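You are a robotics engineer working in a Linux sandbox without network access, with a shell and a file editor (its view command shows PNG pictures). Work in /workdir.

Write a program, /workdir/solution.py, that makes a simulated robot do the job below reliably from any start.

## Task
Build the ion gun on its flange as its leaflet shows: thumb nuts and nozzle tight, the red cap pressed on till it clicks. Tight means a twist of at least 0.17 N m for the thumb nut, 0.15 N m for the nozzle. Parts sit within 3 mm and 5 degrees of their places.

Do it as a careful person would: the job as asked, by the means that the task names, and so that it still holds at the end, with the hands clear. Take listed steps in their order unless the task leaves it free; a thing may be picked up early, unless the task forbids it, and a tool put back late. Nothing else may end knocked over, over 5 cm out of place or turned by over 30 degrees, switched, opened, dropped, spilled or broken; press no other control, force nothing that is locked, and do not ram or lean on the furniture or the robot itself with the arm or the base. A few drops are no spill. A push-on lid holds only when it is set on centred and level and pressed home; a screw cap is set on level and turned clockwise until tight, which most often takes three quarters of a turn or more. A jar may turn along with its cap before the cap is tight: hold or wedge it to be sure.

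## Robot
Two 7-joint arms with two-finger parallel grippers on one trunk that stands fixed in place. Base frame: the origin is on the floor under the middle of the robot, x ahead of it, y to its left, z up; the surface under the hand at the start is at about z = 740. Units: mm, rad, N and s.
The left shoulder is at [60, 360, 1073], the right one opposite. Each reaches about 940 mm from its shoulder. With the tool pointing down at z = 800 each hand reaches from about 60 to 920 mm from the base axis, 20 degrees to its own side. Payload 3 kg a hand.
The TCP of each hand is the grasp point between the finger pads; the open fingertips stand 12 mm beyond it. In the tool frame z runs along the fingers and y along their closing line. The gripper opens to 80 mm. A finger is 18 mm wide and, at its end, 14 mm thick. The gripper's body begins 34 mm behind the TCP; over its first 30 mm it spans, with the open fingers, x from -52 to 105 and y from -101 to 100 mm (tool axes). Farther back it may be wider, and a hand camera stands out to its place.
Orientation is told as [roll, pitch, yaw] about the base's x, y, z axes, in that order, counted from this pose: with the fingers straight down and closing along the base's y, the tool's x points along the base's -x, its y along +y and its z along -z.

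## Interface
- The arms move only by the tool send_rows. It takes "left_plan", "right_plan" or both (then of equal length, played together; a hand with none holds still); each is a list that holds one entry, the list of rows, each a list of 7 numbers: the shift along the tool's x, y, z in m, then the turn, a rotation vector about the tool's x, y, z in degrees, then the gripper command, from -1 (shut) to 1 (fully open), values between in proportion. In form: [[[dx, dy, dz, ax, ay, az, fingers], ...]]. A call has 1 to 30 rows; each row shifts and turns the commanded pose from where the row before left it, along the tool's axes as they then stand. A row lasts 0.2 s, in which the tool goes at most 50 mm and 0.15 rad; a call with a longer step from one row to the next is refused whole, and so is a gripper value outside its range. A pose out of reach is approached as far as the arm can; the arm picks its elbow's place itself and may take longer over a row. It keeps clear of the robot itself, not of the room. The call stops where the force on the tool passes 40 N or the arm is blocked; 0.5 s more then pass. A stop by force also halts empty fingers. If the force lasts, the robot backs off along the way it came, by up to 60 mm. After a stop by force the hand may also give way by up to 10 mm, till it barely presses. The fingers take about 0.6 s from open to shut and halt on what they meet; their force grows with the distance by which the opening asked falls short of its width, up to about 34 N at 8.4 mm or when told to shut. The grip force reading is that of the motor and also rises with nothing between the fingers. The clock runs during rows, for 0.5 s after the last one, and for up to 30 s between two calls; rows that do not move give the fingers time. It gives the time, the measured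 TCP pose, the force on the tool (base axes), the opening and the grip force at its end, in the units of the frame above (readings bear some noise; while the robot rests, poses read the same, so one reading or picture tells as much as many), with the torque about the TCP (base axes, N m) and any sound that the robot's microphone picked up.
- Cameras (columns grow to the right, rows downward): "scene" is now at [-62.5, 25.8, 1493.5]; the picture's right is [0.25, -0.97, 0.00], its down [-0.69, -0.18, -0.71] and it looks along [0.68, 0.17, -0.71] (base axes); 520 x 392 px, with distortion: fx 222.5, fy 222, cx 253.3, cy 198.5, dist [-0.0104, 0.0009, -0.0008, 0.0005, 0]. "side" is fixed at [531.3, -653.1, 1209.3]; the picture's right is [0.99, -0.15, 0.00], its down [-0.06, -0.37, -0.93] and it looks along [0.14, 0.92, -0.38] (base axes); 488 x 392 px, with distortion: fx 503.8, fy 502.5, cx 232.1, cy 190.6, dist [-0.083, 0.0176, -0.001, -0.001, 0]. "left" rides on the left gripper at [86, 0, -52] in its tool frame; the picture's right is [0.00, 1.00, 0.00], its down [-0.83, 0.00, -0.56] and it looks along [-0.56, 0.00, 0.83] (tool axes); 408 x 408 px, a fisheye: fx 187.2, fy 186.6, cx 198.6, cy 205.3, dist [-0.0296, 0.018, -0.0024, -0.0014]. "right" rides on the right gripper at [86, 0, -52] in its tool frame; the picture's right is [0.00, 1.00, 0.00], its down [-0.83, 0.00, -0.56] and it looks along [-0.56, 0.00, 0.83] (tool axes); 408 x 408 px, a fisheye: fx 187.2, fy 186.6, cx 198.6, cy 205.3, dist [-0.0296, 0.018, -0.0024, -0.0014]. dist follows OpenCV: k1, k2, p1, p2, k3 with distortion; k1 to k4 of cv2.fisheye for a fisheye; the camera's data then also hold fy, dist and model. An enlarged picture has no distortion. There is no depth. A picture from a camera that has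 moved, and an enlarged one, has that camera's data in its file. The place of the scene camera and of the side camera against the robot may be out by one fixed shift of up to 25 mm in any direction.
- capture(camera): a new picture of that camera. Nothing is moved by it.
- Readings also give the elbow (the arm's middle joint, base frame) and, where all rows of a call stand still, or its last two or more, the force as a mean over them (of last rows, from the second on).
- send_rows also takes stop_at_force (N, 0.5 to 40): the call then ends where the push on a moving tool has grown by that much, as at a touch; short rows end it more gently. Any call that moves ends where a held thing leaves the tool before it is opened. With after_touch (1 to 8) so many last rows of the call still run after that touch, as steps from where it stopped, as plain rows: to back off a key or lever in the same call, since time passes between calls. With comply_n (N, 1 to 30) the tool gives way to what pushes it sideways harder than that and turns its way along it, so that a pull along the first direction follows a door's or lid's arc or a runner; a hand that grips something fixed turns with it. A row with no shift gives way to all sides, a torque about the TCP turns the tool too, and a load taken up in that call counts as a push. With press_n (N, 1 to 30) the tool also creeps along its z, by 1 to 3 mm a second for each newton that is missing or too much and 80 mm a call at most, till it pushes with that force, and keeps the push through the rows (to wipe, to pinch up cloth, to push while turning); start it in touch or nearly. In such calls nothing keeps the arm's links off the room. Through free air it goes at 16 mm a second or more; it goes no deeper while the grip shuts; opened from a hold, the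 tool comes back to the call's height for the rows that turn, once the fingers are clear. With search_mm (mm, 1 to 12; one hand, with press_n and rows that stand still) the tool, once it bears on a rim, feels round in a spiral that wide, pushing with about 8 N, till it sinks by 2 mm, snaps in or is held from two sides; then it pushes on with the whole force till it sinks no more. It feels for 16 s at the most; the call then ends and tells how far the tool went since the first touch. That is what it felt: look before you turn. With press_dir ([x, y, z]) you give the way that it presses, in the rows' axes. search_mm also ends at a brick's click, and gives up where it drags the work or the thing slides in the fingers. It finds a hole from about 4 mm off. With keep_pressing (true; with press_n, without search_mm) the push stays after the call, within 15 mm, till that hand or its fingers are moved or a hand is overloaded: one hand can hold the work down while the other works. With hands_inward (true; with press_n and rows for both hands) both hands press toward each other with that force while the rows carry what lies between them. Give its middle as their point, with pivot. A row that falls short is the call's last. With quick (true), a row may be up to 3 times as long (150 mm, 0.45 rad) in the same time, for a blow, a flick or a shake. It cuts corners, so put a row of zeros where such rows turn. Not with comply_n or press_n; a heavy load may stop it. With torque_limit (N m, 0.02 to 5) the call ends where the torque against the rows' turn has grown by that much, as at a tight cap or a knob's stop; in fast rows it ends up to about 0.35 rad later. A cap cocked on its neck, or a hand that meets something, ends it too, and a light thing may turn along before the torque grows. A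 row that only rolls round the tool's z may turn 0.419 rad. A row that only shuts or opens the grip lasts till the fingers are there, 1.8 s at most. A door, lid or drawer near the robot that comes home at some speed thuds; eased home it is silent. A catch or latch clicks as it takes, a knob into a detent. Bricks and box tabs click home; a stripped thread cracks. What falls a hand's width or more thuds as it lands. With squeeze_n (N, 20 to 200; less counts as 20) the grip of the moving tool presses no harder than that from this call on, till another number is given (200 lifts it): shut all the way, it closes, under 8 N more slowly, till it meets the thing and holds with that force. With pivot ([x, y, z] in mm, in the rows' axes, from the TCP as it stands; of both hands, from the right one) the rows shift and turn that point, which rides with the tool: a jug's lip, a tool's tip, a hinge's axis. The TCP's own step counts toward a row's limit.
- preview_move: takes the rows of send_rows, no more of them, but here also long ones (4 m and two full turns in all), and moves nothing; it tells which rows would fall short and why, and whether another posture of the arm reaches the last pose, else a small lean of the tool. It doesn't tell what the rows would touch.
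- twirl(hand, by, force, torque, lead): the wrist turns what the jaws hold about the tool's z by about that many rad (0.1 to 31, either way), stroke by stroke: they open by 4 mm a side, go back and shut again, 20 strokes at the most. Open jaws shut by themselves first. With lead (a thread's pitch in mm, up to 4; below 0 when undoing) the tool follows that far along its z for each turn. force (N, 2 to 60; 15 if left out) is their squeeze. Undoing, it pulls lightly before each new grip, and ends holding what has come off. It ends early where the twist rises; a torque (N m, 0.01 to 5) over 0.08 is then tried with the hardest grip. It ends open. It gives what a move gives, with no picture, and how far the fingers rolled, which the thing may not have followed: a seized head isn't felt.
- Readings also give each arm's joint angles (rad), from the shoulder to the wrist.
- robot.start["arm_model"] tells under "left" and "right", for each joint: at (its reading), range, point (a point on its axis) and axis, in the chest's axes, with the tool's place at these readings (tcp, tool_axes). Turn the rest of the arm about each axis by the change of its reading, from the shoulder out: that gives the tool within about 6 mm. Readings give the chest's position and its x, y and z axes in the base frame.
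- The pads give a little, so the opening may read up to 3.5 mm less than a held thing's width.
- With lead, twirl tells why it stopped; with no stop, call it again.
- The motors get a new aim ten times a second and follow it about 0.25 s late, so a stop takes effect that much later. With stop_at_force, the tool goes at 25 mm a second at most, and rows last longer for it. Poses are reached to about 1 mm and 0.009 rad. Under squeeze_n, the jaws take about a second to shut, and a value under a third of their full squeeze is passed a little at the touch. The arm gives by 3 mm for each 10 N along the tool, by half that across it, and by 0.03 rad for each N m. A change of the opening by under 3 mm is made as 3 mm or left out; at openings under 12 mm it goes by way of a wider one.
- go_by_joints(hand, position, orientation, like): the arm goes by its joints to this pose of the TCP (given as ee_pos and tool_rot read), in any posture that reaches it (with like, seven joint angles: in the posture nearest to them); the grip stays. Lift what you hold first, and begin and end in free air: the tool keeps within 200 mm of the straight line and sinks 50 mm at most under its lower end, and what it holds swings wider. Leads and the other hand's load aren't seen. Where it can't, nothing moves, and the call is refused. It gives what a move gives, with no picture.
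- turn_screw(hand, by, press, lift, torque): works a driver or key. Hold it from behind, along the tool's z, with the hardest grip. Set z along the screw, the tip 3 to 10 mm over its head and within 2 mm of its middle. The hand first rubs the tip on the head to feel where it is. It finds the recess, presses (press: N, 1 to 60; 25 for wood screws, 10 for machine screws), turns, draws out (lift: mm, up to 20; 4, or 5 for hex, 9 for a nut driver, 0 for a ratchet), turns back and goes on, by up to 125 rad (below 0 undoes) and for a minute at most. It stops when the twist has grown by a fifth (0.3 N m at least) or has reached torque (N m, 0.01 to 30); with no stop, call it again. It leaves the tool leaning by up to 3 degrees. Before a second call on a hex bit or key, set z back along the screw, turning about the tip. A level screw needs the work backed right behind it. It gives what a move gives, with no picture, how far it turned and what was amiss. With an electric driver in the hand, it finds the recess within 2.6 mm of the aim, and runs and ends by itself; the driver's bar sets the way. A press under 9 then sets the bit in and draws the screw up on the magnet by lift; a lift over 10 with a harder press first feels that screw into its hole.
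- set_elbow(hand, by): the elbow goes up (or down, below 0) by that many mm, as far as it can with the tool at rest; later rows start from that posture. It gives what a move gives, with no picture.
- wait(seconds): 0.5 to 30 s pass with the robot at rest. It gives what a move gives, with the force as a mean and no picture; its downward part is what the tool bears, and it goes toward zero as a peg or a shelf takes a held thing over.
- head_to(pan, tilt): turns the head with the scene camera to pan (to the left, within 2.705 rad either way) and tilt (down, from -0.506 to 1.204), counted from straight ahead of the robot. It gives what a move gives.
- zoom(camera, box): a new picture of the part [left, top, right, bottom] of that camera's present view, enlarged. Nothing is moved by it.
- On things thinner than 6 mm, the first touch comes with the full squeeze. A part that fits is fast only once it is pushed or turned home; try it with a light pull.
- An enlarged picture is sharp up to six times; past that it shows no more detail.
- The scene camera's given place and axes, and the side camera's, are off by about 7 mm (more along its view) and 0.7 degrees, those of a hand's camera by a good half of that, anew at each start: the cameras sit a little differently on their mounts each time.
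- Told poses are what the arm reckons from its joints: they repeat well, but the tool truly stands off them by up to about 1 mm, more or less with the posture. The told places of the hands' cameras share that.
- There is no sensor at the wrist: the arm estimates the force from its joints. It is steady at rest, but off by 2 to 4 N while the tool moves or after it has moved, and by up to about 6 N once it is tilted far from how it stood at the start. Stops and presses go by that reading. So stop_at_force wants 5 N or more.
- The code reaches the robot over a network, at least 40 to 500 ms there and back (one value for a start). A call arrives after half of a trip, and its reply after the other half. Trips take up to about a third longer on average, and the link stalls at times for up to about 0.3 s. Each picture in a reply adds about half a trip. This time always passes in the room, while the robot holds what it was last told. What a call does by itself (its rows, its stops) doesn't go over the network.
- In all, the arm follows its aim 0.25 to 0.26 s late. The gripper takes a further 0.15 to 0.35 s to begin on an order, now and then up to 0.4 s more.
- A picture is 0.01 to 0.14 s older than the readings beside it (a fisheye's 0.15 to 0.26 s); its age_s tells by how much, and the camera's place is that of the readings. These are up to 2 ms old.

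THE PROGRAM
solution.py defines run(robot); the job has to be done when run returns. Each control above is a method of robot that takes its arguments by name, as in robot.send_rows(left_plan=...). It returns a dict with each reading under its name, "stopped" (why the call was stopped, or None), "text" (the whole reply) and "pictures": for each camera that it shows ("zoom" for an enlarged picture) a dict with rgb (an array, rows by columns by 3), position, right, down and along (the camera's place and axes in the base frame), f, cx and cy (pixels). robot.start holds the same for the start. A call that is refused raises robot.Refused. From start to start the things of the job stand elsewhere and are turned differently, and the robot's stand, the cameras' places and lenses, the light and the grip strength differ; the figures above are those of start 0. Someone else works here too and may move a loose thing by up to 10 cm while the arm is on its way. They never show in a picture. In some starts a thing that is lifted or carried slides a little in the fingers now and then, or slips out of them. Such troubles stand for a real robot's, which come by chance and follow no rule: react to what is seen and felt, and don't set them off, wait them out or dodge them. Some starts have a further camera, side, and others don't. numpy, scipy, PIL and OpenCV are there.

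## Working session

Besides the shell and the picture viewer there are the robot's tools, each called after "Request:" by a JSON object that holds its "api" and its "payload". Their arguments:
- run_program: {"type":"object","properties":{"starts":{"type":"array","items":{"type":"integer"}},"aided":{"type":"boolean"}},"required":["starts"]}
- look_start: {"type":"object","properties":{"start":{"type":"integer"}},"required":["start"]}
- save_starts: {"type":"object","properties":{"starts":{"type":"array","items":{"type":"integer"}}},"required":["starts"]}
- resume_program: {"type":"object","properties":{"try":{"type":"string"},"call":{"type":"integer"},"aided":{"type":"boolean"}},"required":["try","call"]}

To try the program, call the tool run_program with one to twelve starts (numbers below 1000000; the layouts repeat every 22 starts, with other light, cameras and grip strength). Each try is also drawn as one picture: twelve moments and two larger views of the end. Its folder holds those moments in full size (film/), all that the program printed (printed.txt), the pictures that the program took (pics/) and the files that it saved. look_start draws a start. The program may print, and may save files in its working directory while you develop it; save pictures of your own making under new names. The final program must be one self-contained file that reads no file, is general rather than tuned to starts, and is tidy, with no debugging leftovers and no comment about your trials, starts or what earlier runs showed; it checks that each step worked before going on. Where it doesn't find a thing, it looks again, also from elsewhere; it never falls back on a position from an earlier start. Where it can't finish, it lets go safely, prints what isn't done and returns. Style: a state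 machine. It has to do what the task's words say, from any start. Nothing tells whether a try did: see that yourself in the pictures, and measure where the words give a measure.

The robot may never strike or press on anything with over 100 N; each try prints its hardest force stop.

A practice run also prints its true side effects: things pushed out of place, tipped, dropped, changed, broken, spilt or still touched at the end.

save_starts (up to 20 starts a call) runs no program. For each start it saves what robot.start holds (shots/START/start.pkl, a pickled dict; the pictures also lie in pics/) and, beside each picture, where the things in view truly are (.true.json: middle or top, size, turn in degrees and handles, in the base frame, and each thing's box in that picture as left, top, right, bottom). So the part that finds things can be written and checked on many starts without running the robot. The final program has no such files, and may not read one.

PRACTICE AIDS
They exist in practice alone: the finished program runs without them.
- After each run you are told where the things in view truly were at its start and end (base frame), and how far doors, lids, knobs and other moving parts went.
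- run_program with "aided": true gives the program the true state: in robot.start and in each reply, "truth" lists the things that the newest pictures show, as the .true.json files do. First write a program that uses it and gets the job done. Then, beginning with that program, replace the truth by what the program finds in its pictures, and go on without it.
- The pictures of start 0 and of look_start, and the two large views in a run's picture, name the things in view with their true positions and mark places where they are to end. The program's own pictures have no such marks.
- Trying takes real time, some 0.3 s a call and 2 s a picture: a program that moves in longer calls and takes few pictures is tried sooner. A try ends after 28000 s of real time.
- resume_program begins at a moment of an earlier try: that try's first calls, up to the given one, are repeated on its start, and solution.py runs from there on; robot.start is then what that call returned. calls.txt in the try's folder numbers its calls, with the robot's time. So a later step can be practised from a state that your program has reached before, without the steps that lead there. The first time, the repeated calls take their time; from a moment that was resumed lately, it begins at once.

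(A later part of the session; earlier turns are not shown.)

```bash
cd /workdir; ls; wc -l src/*.py solution.py; cat src/e_bench.py
```

```text
__pycache__
bak
dev
pics
runs
shots
solution.py
src
start0
    94 src/a_head.py
   221 src/b_shapes.py
   234 src/c_vision.py
   289 src/d_hand.py
   394 src/e_bench.py
   372 src/f_plan.py
   467 src/g_job.py
  2071 solution.py
  4142 total
# --------------------------------------------------------------------------- the bench

def depth_inside(polygon, points):
    """How far inside a convex, counter-clockwise polygon the points are; negative outside."""
    inward = unit(np.roll(polygon, -1, 0) - polygon)[:, ::-1] * (-1, 1)
    return (np.asarray(points)[..., :2] @ inward.T - (polygon * inward).sum(1)).min(-1)


class MatTop:
    """The mat as a cover for what stands behind it on the table."""

    @staticmethod
    def hides(points, eye):
        share = (-FLANGE_HEIGHT - points[:, 2]) / (eye[2] - points[:, 2])
        crossing = points + share[:, None] * (eye - points)
        return (points[:, 2] < -FLANGE_HEIGHT - 2) & (depth_inside(MAT[:, :2], crossing) > 0)


def mosaic(views, images, points):
    """The mean of the images at each point, over the views that show it."""
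    total, count = np.zeros(points.shape[:-1]), np.zeros(points.shape[:-1])
    for view, image in zip(views, images):
        uv = view.project(points)
        known = sample(view.known, uv)
        total, count = total + known * sample(image.astype(np.float32), uv), count + known
    return (total / np.maximum(count, 0.5)).astype(np.float32)


def patch_outline(mask, points):
    """The points round the mask's largest patch."""
    mask = cv2.morphologyEx(mask.astype(np.uint8), cv2.MORPH_OPEN, np.ones((5, 5), np.uint8))
    contours, _ = cv2.findContours(mask, cv2.RETR_EXTERNAL, cv2.CHAIN_APPROX_NONE)
    if not contours:
        raise Trouble("the table and its mat were not seen")
    columns, rows = max(contours, key=cv2.contourArea)[:, 0].T
    return points[rows, columns, :2].astype(np.float32)


def orientations(kind):
    """The ways that a part can lie, coarsely: first the usual ones, then those that lean on something."""
    if kind.plate:
        leans = [polar(tilt * DEG, a * DEG) for tilt in (14, 28) for a in range(0, 360, 45)]
        return [[turn(lean) @ turn_z(spin * DEG) for lean in group for spin in range(0, 120, step)]
                for group, step in (([np.zeros(3)], 6), (leans, 12))]

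    def tilted(tilts, ways):
        counts = [(tilt, max(1, round(ways * np.sin(tilt * DEG)))) for tilt in tilts if tilt <= 90 or not kind.either_way]
        return [turn_z(2 * np.pi * k / count) @ turn_y(tilt * DEG) for tilt, count in counts for k in range(count)]
    return [tilted((0, 90, 180), 1.7 * kind.shape.size), tilted((22, 45, 68, 112, 135, 158), 16)]


def best_views(shape, point, views):
    """The three views that show a shape at the point best, and their patches round it."""
    around = point + grid(*[np.array([-0.5, 0, 0.5]) * shape.radius] * 2, [0]).reshape(-1, 3)
    views = sorted((view for view in views if view.shows(around).mean() > 0.3),
                   key=lambda view: -view.scale(point) * view.shows(around).mean() ** 2)[:3]
    scale = np.clip(min((view.scale(point) for view in views), default=0), 1.5, 3.5)
    return views, [view.patch(point, shape.size + 16, scale) for view in views]


class Bench:
    """What is known of the table, the mat, the flange and the things on them."""
    AREA = (420, 1000), (-640, 800)

    def __init__(self):
        self.flange = Frame(np.array([0, 0, 740 + MAT_HEIGHT + FLANGE_HEIGHT]))
        self.kit = self.flange      # where the flange stood at first, which tells where the mat lies
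        self.table = None           # its outline
        self.loose = []             # things
        self.built = []             # the seats that are filled

    @property
    def mat(self):
        return self.kit(MAT)[:, :2]

    @property
    def mat_z(self):
        return self.kit.pos[2] - FLANGE_HEIGHT

    @property
    def table_z(self):
        return self.mat_z - MAT_HEIGHT

    @property
    def travel_z(self):
        """A height for the TCP at which a held part clears the finished gun."""
        return self.flange.pos[2] + 145

    def with_loose(self, gone, *new):
        """The bench as it would be without one thing, and with others."""
        bench = copy(self)
        bench.loose = [thing for thing in self.loose if thing is not gone] + list(new)
        return bench

    def floor(self, points, margin=0.0):
        """The height of the table or the mat under the points."""
        return np.where(depth_inside(self.mat, points) > -margin, self.mat_z, self.table_z)

    def plane(self, z=0.0, step=2.0):
        return grid(*(np.arange(*span, step) for span in self.AREA), [z])[:, :, 0]

    def find_table(self, views):
        points = self.plane(self.table_z)
        covered = mosaic(views, [(table < 0.13) | (mat < 0.2) for table, mat in (v.ground() for v in views)], points)
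        outline = cv2.convexHull(patch_outline(covered > 0.5, points))
        self.table = cv2.approxPolyDP(outline, 2, True)[:, 0].astype(float)

    def find_flange(self, views):
        """Finds the flange by its holes, in the middle of the blue mat."""
        points = self.plane(self.mat_z)
        blue = mosaic(views, [view.ground()[1] < 0.2 for view in views], points) > 0.7
        place = np.r_[cv2.minAreaRect(patch_outline(blue, points))[0], self.flange.pos[2]]
        frames = [Frame(place, turn_z(yaw * DEG)) for yaw in range(-180, 180, 3)]
        shifts = grid(np.arange(-20, 21), np.arange(-20, 21), (-6, 0, 6)).reshape(-1, 3)
        holes = place + np.array(HOLES)
        near = sorted(views, key=lambda view: -view.scale(place) * view.shows(holes).mean() ** 2)[:3]
        score, found = search(FLANGE, None, near, frames, shifts, 0.7)[0]
        if score < 10:
            raise Trouble("the flange was not seen")
        self.flange = self.kit = Frame(np.r_[found.pos[:2], place[2]], found.rot)

    def seated(self, seat, height=None):
        """A part's frame at its seat, or over it at this height."""
        return self.flange @ Frame(np.r_[seat.at, seat.home if height is None else height])

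    def covers(self):
        return [(FLANGE, self.flange)] + [(seat.kind.shape, self.seated(seat)) for seat in self.built]

    def fixtures(self):
        return self.covers() + [(FITTINGS, self.kit)]

    def obstacles(self, near, without=None):
        """Points on all that stands round a place, the mat's edges included."""
        corners = self.kit(MAT)
        points = [np.linspace(a, b, 200) for a, b in zip(corners, np.roll(corners, 1, 0))]
        points += [frame(shape.skin) for shape, frame in self.fixtures()]
        points = np.vstack(points + [thing.skin for thing in self.loose if thing is not without])
        return points[np.linalg.norm(points[:, :2] - near[:2], axis=1) < 150]

    def masked(self, view):
        """The view without the gun and the mat's fittings."""
        return view.without(view.silhouette([frame(hull) for shape, frame in self.fixtures() for hull in shape.hulls]))

    def off_table(self, view):
        return depth_inside(self.table, view.floor_points(self.table_z)) < 3

    def wary(self, view):
        """The view with little trust in the mat's label, and in what is seen past the table's edge."""
        depth = depth_inside(self.kit(LABEL)[:, :2], view.floor_points(self.mat_z))
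        return view.without(np.where(np.abs(depth) < 1.5, 0.9, 0.7 * ((depth > 0) | self.off_table(view))))

    def seeds(self, kind, views, points):
        """The places where the views agree that there is enough of this kind's colour."""
        shape = kind.shape
        width = 56 if kind.plate else min(2 * shape.radius, max(shape.height, 1.4 * shape.radius))
        step = points[1, 0, 0] - points[0, 0, 0]
        points, floor = points.copy(), self.floor(points)
        masses, lifts = [], np.array([shape.height / 2, min(shape.radius, 12.0)])
        for lift in lifts:
            points[..., 2] = floor + lift
            evidence = (np.maximum(view.evidence(kind.colour), 0) for view in views)
            mass = mosaic(views, evidence, points) * (depth_inside(self.table, points) > 3)
            masses.append(cv2.GaussianBlur(mass, (0, 0), 0.25 * width / step, borderType=cv2.BORDER_CONSTANT))
        points[..., 2], mass = floor + lifts[np.argmax(masses, 0)], np.max(masses, 0)
        window = np.ones((int(0.7 * width / step) * 2 + 1,) * 2, np.uint8)
        peaks = (mass >= cv2.dilate(mass, window)) & (mass > 0.3)
        return points[peaks][np.argsort(-mass[peaks])]

    def fit(self, kind, seed, views):
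        """The pose near the seed in which this kind explains the views best, or None."""
        shape = kind.shape
        views, patches = best_views(shape, seed, views)
        if not views:
            return None
        offsets = np.arange(-1, 1.01, 0.1) * np.clip(0.6 * shape.size, 4, 18)
        edge = depth_inside(self.mat, seed)
        levels = [0.0] if edge < -shape.size - 5 else [MAT_HEIGHT] if edge > shape.size else [0, 4, 8, MAT_HEIGHT]
        best = None
        for rots in orientations(kind):
            frames = [Frame(np.r_[(seed - rot @ shape.middle)[:2], self.table_z - (shape.corners @ rot[2]).min()], rot)
                      for rot in rots]
            coarse = search(shape, kind.colour, views, frames, grid(offsets, offsets, levels).reshape(-1, 3),
                            0.7 if kind.plate else np.clip(20 / shape.size, 1.35, 1.6))
            things = [self.polish(kind, frame, patches) for _, frame in coarse[:4]]
            best = max(things + [best] * bool(best), key=lambda thing: thing.score)
            if best.match > 0.85 or best.score < 0:
                break
        return best

    def polish(self, kind, frame, views):
        """Refines a pose. One that rests flat or on its side is preferred to one that leans."""
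        shape = kind.shape

        def settled(start, leeway, reaches):
            def place(values, _=None):
                return nudged(start, shape.middle, values[:3], values[3:])
            found = place(refine(shape, views, place, leeway, reaches))
            score, match = judge(shape, kind.colour, views, found)
            corners = found(shape.corners)
            gap = (corners[:, 2] - self.floor(corners, -1.5)).min()
            return Thing(kind, found, score - 4 * max(0, abs(gap) - 1.5), match)

        best = settled(frame, [3, 3, 2, 0.3, 0.3, 0.3], (2.5, 1.8, 1.2, 0.8, 0.6))
        frame = best.frame
        lean = wrap(frame.tilt, np.pi / 2)
        if abs(lean) < 15 * DEG:
            frame = nudged(frame, shape.middle, np.zeros(3), lean * unit(np.cross(frame.axis, UP)))
            frame = frame.shifted((self.floor(best.middle) - frame(shape.corners)[:, 2].min()) * UP)
            resting = settled(frame, [2, 2, 0.3, 1e-4, 1e-4, 0.3], (1.5, 1.0, 0.6))
            if resting.score > 0.93 * best.score:
                best = resting
        if kind.either_way and best.frame.axis[2] < 0:
            best.frame = Frame(best.frame((0, 0, shape.height)), best.frame.rot @ turn_y(np.pi))
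        return best

    def detect(self, views, kinds, points, expected=(), others=(), doubted=()):
        """The things that the views show over a grid of points.

        Those `expected` are first tried where they were, and those `doubted` are weighed
        against what else is found; `others` are known and left out.
        """
        def worth(thing):
            near = [view for view in views if view.frames(thing.middle)]
            return judge(thing.kind.shape, thing.kind.colour, near, thing.frame)[0] if near else 0

        def seen_again(thing):
            patches = best_views(thing.kind.shape, thing.middle, views)[1]
            return self.polish(thing.kind, thing.frame, patches) if patches else None

        def explain(thing):
            hulls = [thing.frame(hull) for hull in thing.kind.shape.hulls]
            for k, view in enumerate(views):
                mask = cv2.dilate(view.silhouette(hulls), np.ones((5, 5), np.uint8))
                views[k], seeding[k] = view.without(mask), seeding[k].without(mask)

        def take_best(trials, least_match):
            trials = [(worth(trial), trial) for trial in trials if trial and trial.match > least_match]
            for score, trial in sorted(trials, key=lambda item: -item[0]):
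                inside = trial.middle + 0.6 * (trial.skin - trial.middle)
                if trial.score > 22 and worth(trial) > max(0.5 * score, 8) \
                        and not any(thing.contains(inside) for thing in things):
                    things.append(trial)
                    explain(trial)

        views, things = [self.masked(view) for view in views], []
        seeding = [view.without(self.off_table(view)) for view in views]
        views = [self.wary(view) for view in views]
        for other in others:
            explain(other)
        hints = [seen_again(thing) for thing in [*expected, *doubted]]
        take_best(hints[:len(expected)], 0.75)
        for group in ([kind for kind in kinds if kind.plate], [kind for kind in kinds if not kind.plate]):
            trials = [self.fit(kind, seed, views) for kind in group for seed in self.seeds(kind, seeding, points)]
            take_best(trials + [hint for hint in hints if hint and hint.kind in group and hint not in things], 0.35)
        return things

    def confirm(self, thing, view):
        """The small level shift that brings a thing to where the view shows it; None if it isn't there."""
        shape, colour, views = thing.kind.shape, thing.kind.colour, [self.wary(self.masked(view))]
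        covers = [(other.kind.shape, other.frame) for other in self.loose
                  if other is not thing and np.linalg.norm(other.middle - thing.middle) < 100] + [(MatTop, self.kit)]

        def settled(start, reaches):
            def place(values, _=None):
                return start.shifted(np.r_[values, 0])
            found = place(refine(shape, views, place, [2, 2], reaches, covers))
            return judge(shape, colour, views, found, covers)[1], found.pos - thing.frame.pos

        shifts = grid(*[np.arange(-4, 4.1, 0.25)] * 2, [0]).reshape(-1, 3)
        nearby = search(shape, colour, views, [thing.frame], shifts, np.clip(40 / shape.size, 1.5, 4), covers)[0][1]
        match, shift = max(settled(thing.frame, (2, 1.2, 0.8, 0.6)), settled(nearby, (0.8, 0.6)), key=lambda fit: fit[0])
        return shift if match > 0.42 * thing.match and np.linalg.norm(shift) < 3.5 else None

    def sight_flange(self, view, covers=()):
        """Follows the flange, which can shift and turn a little between its blocks."""
        covers = self.covers()[1:] + list(covers)

        def settled(start):
            def place(values, _=None):
                return nudged(start, np.zeros(3), np.r_[values[:2], 0], values[2] * UP)
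            found = place(refine(FLANGE, [view], place, [1.5, 1.5, 0.02], (1.8, 1.2, 0.8, 0.6), covers))
            return judge(FLANGE, None, [view], found, covers)[1], found

        match, found = settled(self.flange)
        if match < 0.6:
            frames = [self.flange @ Frame(np.zeros(3), turn_z(yaw * DEG)) for yaw in np.arange(-28, 28.1, 1.4)]
            shifts = grid(*[np.arange(-4, 4.1, 0.5)] * 2, [0]).reshape(-1, 3)
            match, found = settled(search(FLANGE, None, [view], frames, shifts, 1.5, covers)[0][1])
        if match > 0.45:
            self.flange = found
        return match > 0.45

    def rise(self, seat, views):
        """How far over its seat the views show the part; None if they don't show it.

        Several views also tell by how much the arm, in its present posture, is off to the side.
        """
        shape, colour, covers = seat.kind.shape, seat.kind.colour, self.covers()
        aside = np.arange(-2.8, 2.9, 0.4) if len(views) > 1 else [0]
        shifts = grid(aside, aside, np.arange(-2, seat.entry - seat.home + 3, 0.4)).reshape(-1, 3)
        start = search(shape, colour, views, [self.seated(seat)], shifts, 2.0, covers)[0][1]

        def place(values, _=None):
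            return nudged(start, np.zeros(3), values[:3], values[3] * UP)
        found = place(refine(shape, views, place, [0.3, 0.3, 2, 0.01], (1.2, 0.8, 0.6), covers))
        match = judge(shape, colour, views, found, covers)[1]
        return self.flange.local(found.pos)[2] - seat.home if match > 0.4 else None

    def is_bare(self, spot, radius, view, carried):
        """Whether the view shows nothing but the mat and known things within the radius of the spot."""
        hulls = [thing.frame(hull) for thing in self.loose + [carried] for hull in thing.kind.shape.hulls]
        margin = np.ones((int(6 * view.scale(spot)) + 1,) * 2, np.uint8)
        unexplained = cv2.erode(self.masked(view).without(view.silhouette(hulls)).known, margin)
        near = np.linalg.norm((view.floor_points(self.mat_z) - spot)[..., :2], axis=2) < radius
        return (unexplained * near * (np.minimum(*view.ground()) > 0.25)).sum() < 60 * view.scale(spot) ** 2


def measure_held(hand, kind, held):
    """Looks at the part in the fingers, which was taken at `held`. Returns its frame in the tool's.

    One picture tells little about depth, so a part that has moved is taken to have slid downward.
    """
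    shape, tool = kind.shape, hand.frame
    expected = tool @ held
    views = [hand.look(expected(shape.middle), shape.size + 9)]
    ray, closing = unit(expected(shape.middle) - views[0].frame.pos), tool.rot[:, 1]
    axes, pinched = np.stack([np.cross(closing, UP), closing, UP]), expected.local(tool((0, 0, 6)))

    def settled(start, leeway):
        def moved(values):
            return nudged(start, pinched, values[:3] @ axes, values[3] * start.axis + values[4] * closing)

        def place(values, _=None):
            return moved(values).shifted(values[5] * ray)
        values = refine(shape, views, place, leeway, (1.5, 1.0, 0.6, 0.4))
        return *judge(shape, kind.colour, views, place(values)), moved(values)

    score, match, found = settled(expected, [0.1, 0.2, 1.0, 0.05, 0.01, 3])
    shifts = np.outer(np.arange(-10, 5, 0.25), UP)
    for swings, leeway, margin in (([0], 0.01, 1.1), (range(-24, 25, 4), 0.1, 1.25)):
        swung = [nudged(expected, pinched, np.zeros(3), angle * DEG * closing) for angle in swings]
        slid = search(shape, kind.colour, views, swung, shifts, np.clip(40 / shape.size, 1.2, 4))[0][1]
        other = settled(slid, [0.1, 0.2, 2, 0.1, leeway, 3])
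        if other[0] > margin * score:
            score, match, found = other
    if match < 0.25:
        raise Trouble(f"the {kind.name} is not seen in the fingers")
    return tool.inverse() @ found


MOUNT_LEEWAY = np.array([20, 20, 10, 0.2, 6, 6, 6, 0.02, 0.02, 0.02])


def corrections(flange, values):
    """The flange and the camera's mount that ten values stand for."""
    return Frame(flange.pos + values[:3], turn_z(values[3]) @ flange.rot), Frame(values[4:7], turn(values[7:]))


def misplaced(flange, values, view):
    """Where the flange seems to be to a view that lacks the correction of its mount."""
    flange, mount = corrections(flange, values)
    return view.frame @ mount.inverse() @ view.frame.inverse() @ flange


def calibrate(hand, bench, shots):
    """Finds how the camera sits on its mount from pictures of the flange's holes. Returns the flange's frame."""
    hand.mount = Frame(np.zeros(3))
    start, marks = bench.flange, FLANGE.points[::8]
    offsets = np.arange(-21, 21.1, 0.7)
    views, sightings = [], []
    for view in map(hand.view, shots):
        frames = [Frame(start.pos + nearer * unit(view.frame.pos - start.pos), turn_z(yaw * DEG) @ start.rot)
                  for yaw in (-3, 0, 3) for nearer in range(-24, 25, 6)]
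        _, rough = search(FLANGE, None, [view], frames, grid(offsets, offsets, [0.0]).reshape(-1, 3), 1.0)[0]

        def free(values, _=None):
            return nudged(rough, np.zeros(3), values[:3], values[3:])
        seen = free(refine(FLANGE, [view], free, [5, 5, 5, 0.01, 0.01, 0.05], (2.5, 2, 1.2, 0.8)))
        if judge(FLANGE, None, [view], seen)[1] > 0.5:
            views.append(view)
            sightings.append(view.project(seen(marks)))
    if len(views) < 4:
        raise Trouble(f"the {hand.side} camera did not see the flange well")

    def misses(values):
        return np.concatenate([(view.project(misplaced(start, values, view)(marks)) - uv).ravel()
                               for view, uv in zip(views, sightings)] + [values / MOUNT_LEEWAY])
    first = least_squares(misses, 0 * MOUNT_LEEWAY, x_scale=MOUNT_LEEWAY, loss="soft_l1").x
    values = first + refine(FLANGE, views, lambda more, view: misplaced(start, first + more, view), MOUNT_LEEWAY,
                            (1.2, 0.8, 0.6))
    if np.median([judge(FLANGE, None, [view], misplaced(start, values, view))[1] for view in views]) < 0.5:
        raise Trouble(f"the {hand.side} camera's pictures of the flange do not agree")
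    flange, hand.mount = corrections(start, values)
    return flange
```

```bash
cd /workdir; ls runs | tail -30; cat runs/029_start63/printed.txt
```

```text
027_start20
027_start21
027_start22
027_start24
027_start26
027_start30
027_start33
027_start36
027_start39
027_start60
028_start23
028_start25
028_start27
028_start42
028_start43
028_start46
028_start50
028_start53
028_start57
028_start64
029_start44
029_start48
029_start51
029_start54
029_start56
029_start59
029_start62
029_start63
029_start82
029_start86
Setback: the flange was not seen
Fitted: ring magnet
Fitted: cathode
Fitted: long spacer
Fitted: long spacer
Fitted: long spacer
Fitted: anode plate
Fitted: medium spacer
Fitted: medium spacer
Fitted: medium spacer
Fitted: extractor plate
Fitted: short spacer
Fitted: short spacer
Fitted: short spacer
Fitted: front plate
Fitted: thumb nut
Setback: the right hand was stopped: stopped in row 4 (right hand): the held thing left the tool; the commanded pose is now the measured one
The thumb nut has slipped out of the fingers.
Setback: the left hand was stopped: stopped in row 5 (left hand): the held thing left the tool; the commanded pose is now the measured one
The thumb nut has slipped out of the fingers.
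Fitted: thumb nut
Fitted: thumb nut
Fitted: aperture insert
Fitted: nozzle
Fitted: red cap
The ion gun is built.
```

```bash
cd /workdir; cat src/a_head.py src/d_hand.py
```

```text
"""Builds the ion gun on its flange, in the order of its leaflet.

Parts are found by matching their outlines in the hand cameras' pictures. Each
one is picked up, stood upright on a free spot if need be, measured in the
fingers, fitted and checked. Units are mm, rad and N.
"""
from copy import copy
from dataclasses import dataclass, field, replace
from itertools import islice, product

import cv2
import numpy as np
from scipy.optimize import least_squares
from scipy.spatial import cKDTree
from scipy.spatial.transform import Rotation

DEG = np.pi / 180
UP = np.array([0.0, 0.0, 1.0])


# --------------------------------------------------------------------------- geometry

def turn(vector):
    return Rotation.from_rotvec(vector).as_matrix()


def turn_y(angle):
    c, s = np.cos(angle), np.sin(angle)
    return np.array([[c, 0, s], [0, 1, 0], [-s, 0, c]])


def turn_z(angle):
    c, s = np.cos(angle), np.sin(angle)
    return np.array([[c, -s, 0], [s, c, 0], [0, 0, 1]])


def polar(radius, angle, z=0.0):
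    return np.array([radius * np.cos(angle), radius * np.sin(angle), z])


def unit(v):
    return v / np.maximum(np.linalg.norm(v, axis=-1, keepdims=True), 1e-9)


def wrap(angle, period=2 * np.pi):
    return (angle + period / 2) % period - period / 2


def grid(*axes):
    return np.stack(np.meshgrid(*axes, indexing="ij"), -1)


@dataclass
class Frame:
    """A place and an orientation; maps its own coordinates to those outside."""
    pos: np.ndarray
    rot: np.ndarray = field(default_factory=lambda: np.eye(3))

    def __call__(self, points):
        return np.asarray(points) @ self.rot.T + self.pos

    def __matmul__(self, other):
        return Frame(self(other.pos), self.rot @ other.rot)

    def local(self, points):
        return (np.asarray(points) - self.pos) @ self.rot

    def inverse(self):
        return Frame(-self.pos @ self.rot, self.rot.T)

    def shifted(self, by):
        return Frame(self.pos + by, self.rot)

    @property
    def axis(self):
        return self.rot[:, 2]

    @property
    def tilt(self):
        return float(np.arccos(np.clip(self.rot[2, 2], -1, 1)))

    @property
    def heading(self):
        return float(np.arctan2(self.rot[1, 0], self.rot[0, 0]))


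TOOL_DOWN = np.diag([-1.0, 1.0, -1.0])


def tool_rot(yaw, pitch):
    """Tool axes with a level closing line. A positive pitch lifts the camera's side."""
    return turn_z(yaw) @ turn_y(pitch) @ TOOL_DOWN


# --------------------------------------------------------------------------- the hands

class Trouble(Exception):
    """A step did not work; the state machine decides what to do about it."""


@dataclass(frozen=True, eq=False)
class Pose:
    """A place for the TCP. The yaw is not wrapped, as it tells which way round the wrist gets there."""
    pos: np.ndarray
    yaw: float = 0.0
    pitch: float = 0.0

    @property
    def frame(self):
        return Frame(self.pos, tool_rot(self.yaw, self.pitch))

    def shifted(self, by):
        return Pose(self.pos + by, self.yaw, self.pitch)

    def at_height(self, z):
        return self.shifted((z - self.pos[2]) * UP)

    def apart(self, other):
        return np.linalg.norm(self.pos - other.pos) + 100 * np.hypot(self.yaw - other.yaw, self.pitch - other.pitch)

    def toward(self, other, share):
        return Pose(self.pos + share * (other.pos - self.pos), self.yaw + share * (other.yaw - self.yaw),
                    self.pitch + share * (other.pitch - self.pitch))


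def gripper_boxes(gap):
    """The gripper as boxes in the tool frame: rows of low and high corners. The first two are the fingertips."""
    h = gap / 2
    finger = [[-9, h, -6, 9, h + 14, 12], [-10, h, -14, 10, h + 20, -6], [-10.5, h, -34, 10.5, h + 26, -14]]
    boxes = [box for x0, y0, z0, x1, y1, z1 in finger for box in ([x0, y0, z0, x1, y1, z1], [x0, -y1, z0, x1, -y0, z1])]
    boxes += [[-19, -102, -48, 19, 102, -34], [-23, -104, -70, 23, 104, -48], [-32, -104, -105, 32, 104, -70],
              [-52, -16, -80, -29, 16, -43], [70, -15, -70, 92, 15, -38], [86, -15, -76, 105, 15, -48],
              [20, -7, -105, 75, 7, -62], [-48, -48, -250, 48, 48, -100], [-48, -100, -150, 48, 100, -105]]
    return np.array(boxes, float)


def box_corners(boxes):
    return np.stack([boxes[:, [3 * i, 1 + 3 * j, 2 + 3 * k]] for i, j, k in product((0, 1), repeat=3)], 1)


GRIPPER_CORNERS = box_corners(gripper_boxes(0))


class Hand:
    STEP, TURN, ROLL = 45.0, 0.14, 0.415    # a row's greatest shift, turn, and pure roll
    REACH = 718.0               # from the shoulder to the wrist's middle
    POSTURE = [0.0, -0.3, 0.0, 2.45, 0.0, 1.0, -0.3]    # of the joints at rest
    WIDE = 80.0
    GIVE = 0.45                 # how far the arm yields to a newton

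    def __init__(self, robot, side):
        self.robot, self.side = robot, side
        self.outward = 1 if side == "left" else -1
        self.shoulder = np.array(robot.start["chest position"]) + (60, 360 * self.outward, 0)
        self.rest = Pose(np.array([480.0, 480.0 * self.outward, 1050.0]))
        self.lens = robot.start["pictures"][side]
        self.mount, self.gains = Frame(np.zeros(3)), np.ones(3, np.float32)
        self.reading, self.pose, self.gap = robot.start, self.rest, self.WIDE
        self.sounds = ""
        self.resync()

    @property
    def frame(self):
        rot = Rotation.from_euler("xyz", self.reading[self.side + "_tool_rot"]).as_matrix() @ TOOL_DOWN
        return Frame(np.array(self.reading[self.side + "_ee_pos"], float), rot)

    @property
    def width(self):
        return self.reading[self.side + "_width"]

    @property
    def force(self):
        return np.array(self.reading[self.side + "_ft_force"], float)

    @property
    def joints(self):
        return self.reading[self.side + "_joint angles"]

    @property
    def squeeze(self):
        return self.reading[self.side + "_gripper_force"]

    def strain(self, pose):
        """0 for a pose that the arm reaches with ease, 1 at the end of its reach or of the wrist's roll."""
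        frame = pose.frame
        behind = frame.pos - 207 * frame.axis
        home = (self.shoulder - behind) @ frame.rot
        arm = behind + 88 * frame.rot[:, :2] @ unit(home[:2]) - self.shoulder
        twist = pose.yaw - np.arctan2(arm[1], arm[0])
        twist = (twist + wrap(np.arctan2(home[1], home[0]) - twist)) * self.outward
        stretch = np.linalg.norm(arm)
        return max(0, 1 + (stretch - self.REACH) / 80, 1 + (300 - stretch) / 80, abs(twist + 0.8) - 1.55)

    def yaws(self, yaw):
        """The ways round to this yaw that are worth trying."""
        return [y for y in wrap(yaw) + 2 * np.pi * np.array([-1, 0, 1]) if -4.2 < y * self.outward < 2.6]

    def rows(self, poses, step, turn_step):
        rows, frame, start = [], self.aim, self.pose
        for end in poses:
            swing = np.hypot(end.yaw - start.yaw, end.pitch - start.pitch)
            count = int(max(np.linalg.norm(end.pos - start.pos) / step, swing / turn_step)) + 1
            for share in np.arange(1, count + 1) / count:
                goal = start.toward(end, share).frame
                change = frame.inverse() @ goal
                spin = Rotation.from_matrix(change.rot).as_rotvec(degrees=True)
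                rows.append([*(change.pos / 1000).tolist(), *spin.tolist(), self.gap / 40 - 1])
                frame = goal
            start = end
        return rows

    def still(self, count):
        return [[0.0] * 6 + [self.gap / 40 - 1]] * count

    def send(self, rows, **options):
        self.reading = self.robot.send_rows(**{self.side + "_plan": [rows]}, **options)
        self.sounds += str(self.reading.get("heard", ""))
        return self.reading["stopped"]

    def resync(self):
        """Takes the commanded pose from the measured one, after the robot has moved the tool by itself."""
        self.aim = self.frame       # rows start from this
        level = self.aim.rot @ TOOL_DOWN
        roll = self.joints[6] * self.outward
        arm = self.aim.pos - self.shoulder
        near = roll + np.arctan2(arm[1], arm[0])
        yaw = near + wrap(np.arctan2(-level[0, 1], level[1, 1]) - near)
        self.pose = Pose(self.aim.pos, yaw, np.arctan2(-level[2, 0], level[2, 2]))

    def feel(self, *poses, step=STEP, lag=8, **options):
        """Goes through the poses. Returns why the robot stopped on the way, or None."""
        rows = self.rows(poses, step, self.TURN) + self.still(2)
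        for first in range(0, len(rows), 30):
            stopped = self.send(rows[first:first + 30], **options)
            if stopped:
                self.resync()
                return stopped
        self.pose, goal = poses[-1], poses[-1].frame
        miss = self.frame.pos - goal.pos
        drift = Rotation.from_matrix(self.frame.rot @ goal.rot.T).as_rotvec()
        if np.linalg.norm(miss) > lag or np.linalg.norm(drift) > 0.08:
            self.resync()
            return "it fell short"
        self.aim = nudged(goal, np.zeros(3), 0.4 * miss, 0.3 * drift) if np.linalg.norm(miss) < 2 else goal
        return None

    def move(self, *poses, **options):
        stopped = self.feel(*poses, **options)
        if stopped:
            raise Trouble(f"the {self.side} hand was stopped: {stopped}")

    def can_move(self, *poses):
        rows = self.rows(poses, 400, 0.9)
        try:
            return "every row is in reach" in self.robot.preview_move(**{self.side + "_plan": [rows]})
        except self.robot.Refused:
            return False

    def route(self, goal, height, *onward):
        """Poses that lead to the goal at no less than this height, and let the hand go on from there; or None."""
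        up, over = (pose.at_height(max(pose.pos[2], height)) for pose in (self.pose, goal))
        easy = Pose(np.array([600.0, 220.0 * self.outward, height + 30]), (self.pose.yaw + goal.yaw) / 2)
        for path in ([up, over, goal], [up, easy, over, goal]):
            path = [b for a, b in zip([self.pose] + path, path) if b.apart(a) > 0.01] or [goal]
            if self.can_move(*path, *onward):
                return path
        return None

    def travel(self, goal, height):
        path = self.route(goal, height)
        if not path:
            raise Trouble(f"the {self.side} hand finds no way to its goal")
        self.move(*path)

    @property
    def cramped(self):
        """Whether the elbow has wandered far from its usual place."""
        return abs(self.joints[0]) > 1.1

    def park(self, height):
        if self.pose.apart(self.rest) > 5:
            self.feel(*self.route(self.rest, height) or [self.pose.at_height(max(self.pose.pos[2], height + 60))])
        if self.pose.apart(self.rest) > 5 or self.cramped:
            try:
                self.reading = self.robot.go_by_joints(hand=self.side, position=self.rest.pos.tolist(),
                                                       orientation=[0, 0, 0], like=self.POSTURE)
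            except self.robot.Refused:
                if np.linalg.norm(self.pose.pos - self.rest.pos) > 100:
                    raise
            self.resync()

    def find_hole(self):
        """Feels round with the held part, which bears on a rim, until it sinks."""
        self.send(self.still(3), press_n=8, press_dir=(-UP @ self.frame.rot).tolist(), search_mm=3)
        self.resync()

    def rolling(self, angle, step=ROLL):
        """The rows that roll the upright tool clockwise, as seen from above. They are taken as sent."""
        count = int(abs(angle) / step) + 1
        self.pose, self.aim = Pose(self.pose.pos, self.pose.yaw - angle), self.aim @ Frame(np.zeros(3), turn_z(angle))
        return [[0.0] * 5 + [float(angle / count / DEG), self.gap / 40 - 1]] * count + self.still(1)

    def gripping(self, gap):
        self.gap = float(np.clip(gap, 0, self.WIDE))
        return self.still(1)

    def sweep(self):
        """The yaw at which a stroke of the wrist best begins, and how far it can go."""
        middle = self.pose.yaw - (self.joints[6] + np.pi / 4) * self.outward
        for span in (3.7, 2.8, 1.6):
            if self.can_move(Pose(self.pose.pos, middle + span / 2), Pose(self.pose.pos, middle - span / 2)):
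                return middle + span / 2, span
        raise Trouble(f"the {self.side} wrist cannot turn here")

    def play(self, rows, **options):
        stopped = self.send(rows, **options)
        if stopped:
            self.resync()
            raise Trouble(f"the {self.side} hand was stopped: {stopped}")

    def meets_twist(self, torque):
        """Turns the held part on a little. Returns whether it resists with this torque."""
        stopped = self.send(self.rolling(0.3, 0.08), torque_limit=torque)
        if stopped:
            self.resync()
        return "torque" in str(stopped) or "twist" in str(stopped)

    @property
    def heard_click(self):
        return "snap" in self.sounds or "click" in self.sounds

    def press(self, force):
        """Pushes down, harder and harder, until it clicks or takes this force. Then eases off.

        On the way it yields to a sideways force, but keeps the fingers from wandering.
        """
        idle, start = self.force, self.frame.pos
        for step in [3] + [1.3] * int(self.GIVE * force):
            if self.heard_click or np.linalg.norm(self.force) > force:
                break
            aside = (0.1 * (self.force - idle) + 0.5 * (start - self.frame.pos)) * (1, 1, 0)
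            if self.feel(self.pose.shifted(aside - step * UP), step=1.6, lag=30):
                return
        self.move(replace(self.pose, pos=self.frame.pos - 0.5 * UP), step=4)

    def set_gap(self, gap, **options):
        if self.send(self.gripping(gap), **options):
            self.resync()

    def shoot(self, point, radius):
        """An enlarged picture of what lies within the radius of the point."""
        x, y, z = (self.frame @ CAMERA).local(point)
        off, lens = np.hypot(x, y), self.lens
        centre = (lens["cx"], lens["cy"]) + lens["f"] * np.arctan2(off, z) * np.array([x, y]) / max(off, 1e-6)
        half = max(34, lens["f"] * np.arctan(radius / np.hypot(off, z)))
        box = np.clip(np.r_[centre - half, centre + half], 0, np.tile(lens["rgb"].shape[1::-1], 2))
        reply = self.robot.zoom(camera=self.side, box=[int(round(edge)) for edge in box])
        return reply["pictures"]["zoom"], self.width

    def view(self, shot):
        """The shot with this camera's corrections, and with the gripper marked as unknown."""
        picture, gap = shot
        axes = Rotation.from_matrix(np.stack([picture[name] for name in ("right", "down", "along")], 1)).as_matrix()
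        told = Frame(np.array(picture["position"], float), axes)
        view = View(picture["rgb"].astype(np.float32) * self.gains, told @ self.mount, picture["f"],
                    (picture["cx"], picture["cy"]))
        boxes = gripper_boxes(gap)[:6].tolist() + [[-19, -70, -60, 19, 70, -34]]
        view.known -= view.silhouette((told @ CAMERA.inverse())(box_corners(np.array(boxes))))
        view.known[[0, -1]] = view.known[:, [0, -1]] = 0
        return view

    def look(self, point, radius):
        return self.view(self.shoot(point, radius))

    def balance(self, shots):
        """Sets the white balance and brightness by the green table."""
        pixels = np.vstack([cv2.blur(picture["rgb"], (5, 5))[::4, ::4].reshape(-1, 3) for picture, _ in shots])
        green = pixels[(np.linalg.norm(tint_of(pixels.astype(float)) - TABLE_TINT, axis=1) < 0.15) & (pixels[:, 1] > 70)]
        if len(green) > 500:
            wanted = 154 * np.exp([TABLE_TINT[0], 0, TABLE_TINT[1]]) - 4
            self.gains = (wanted / np.median(green, 0)).astype(np.float32)
```

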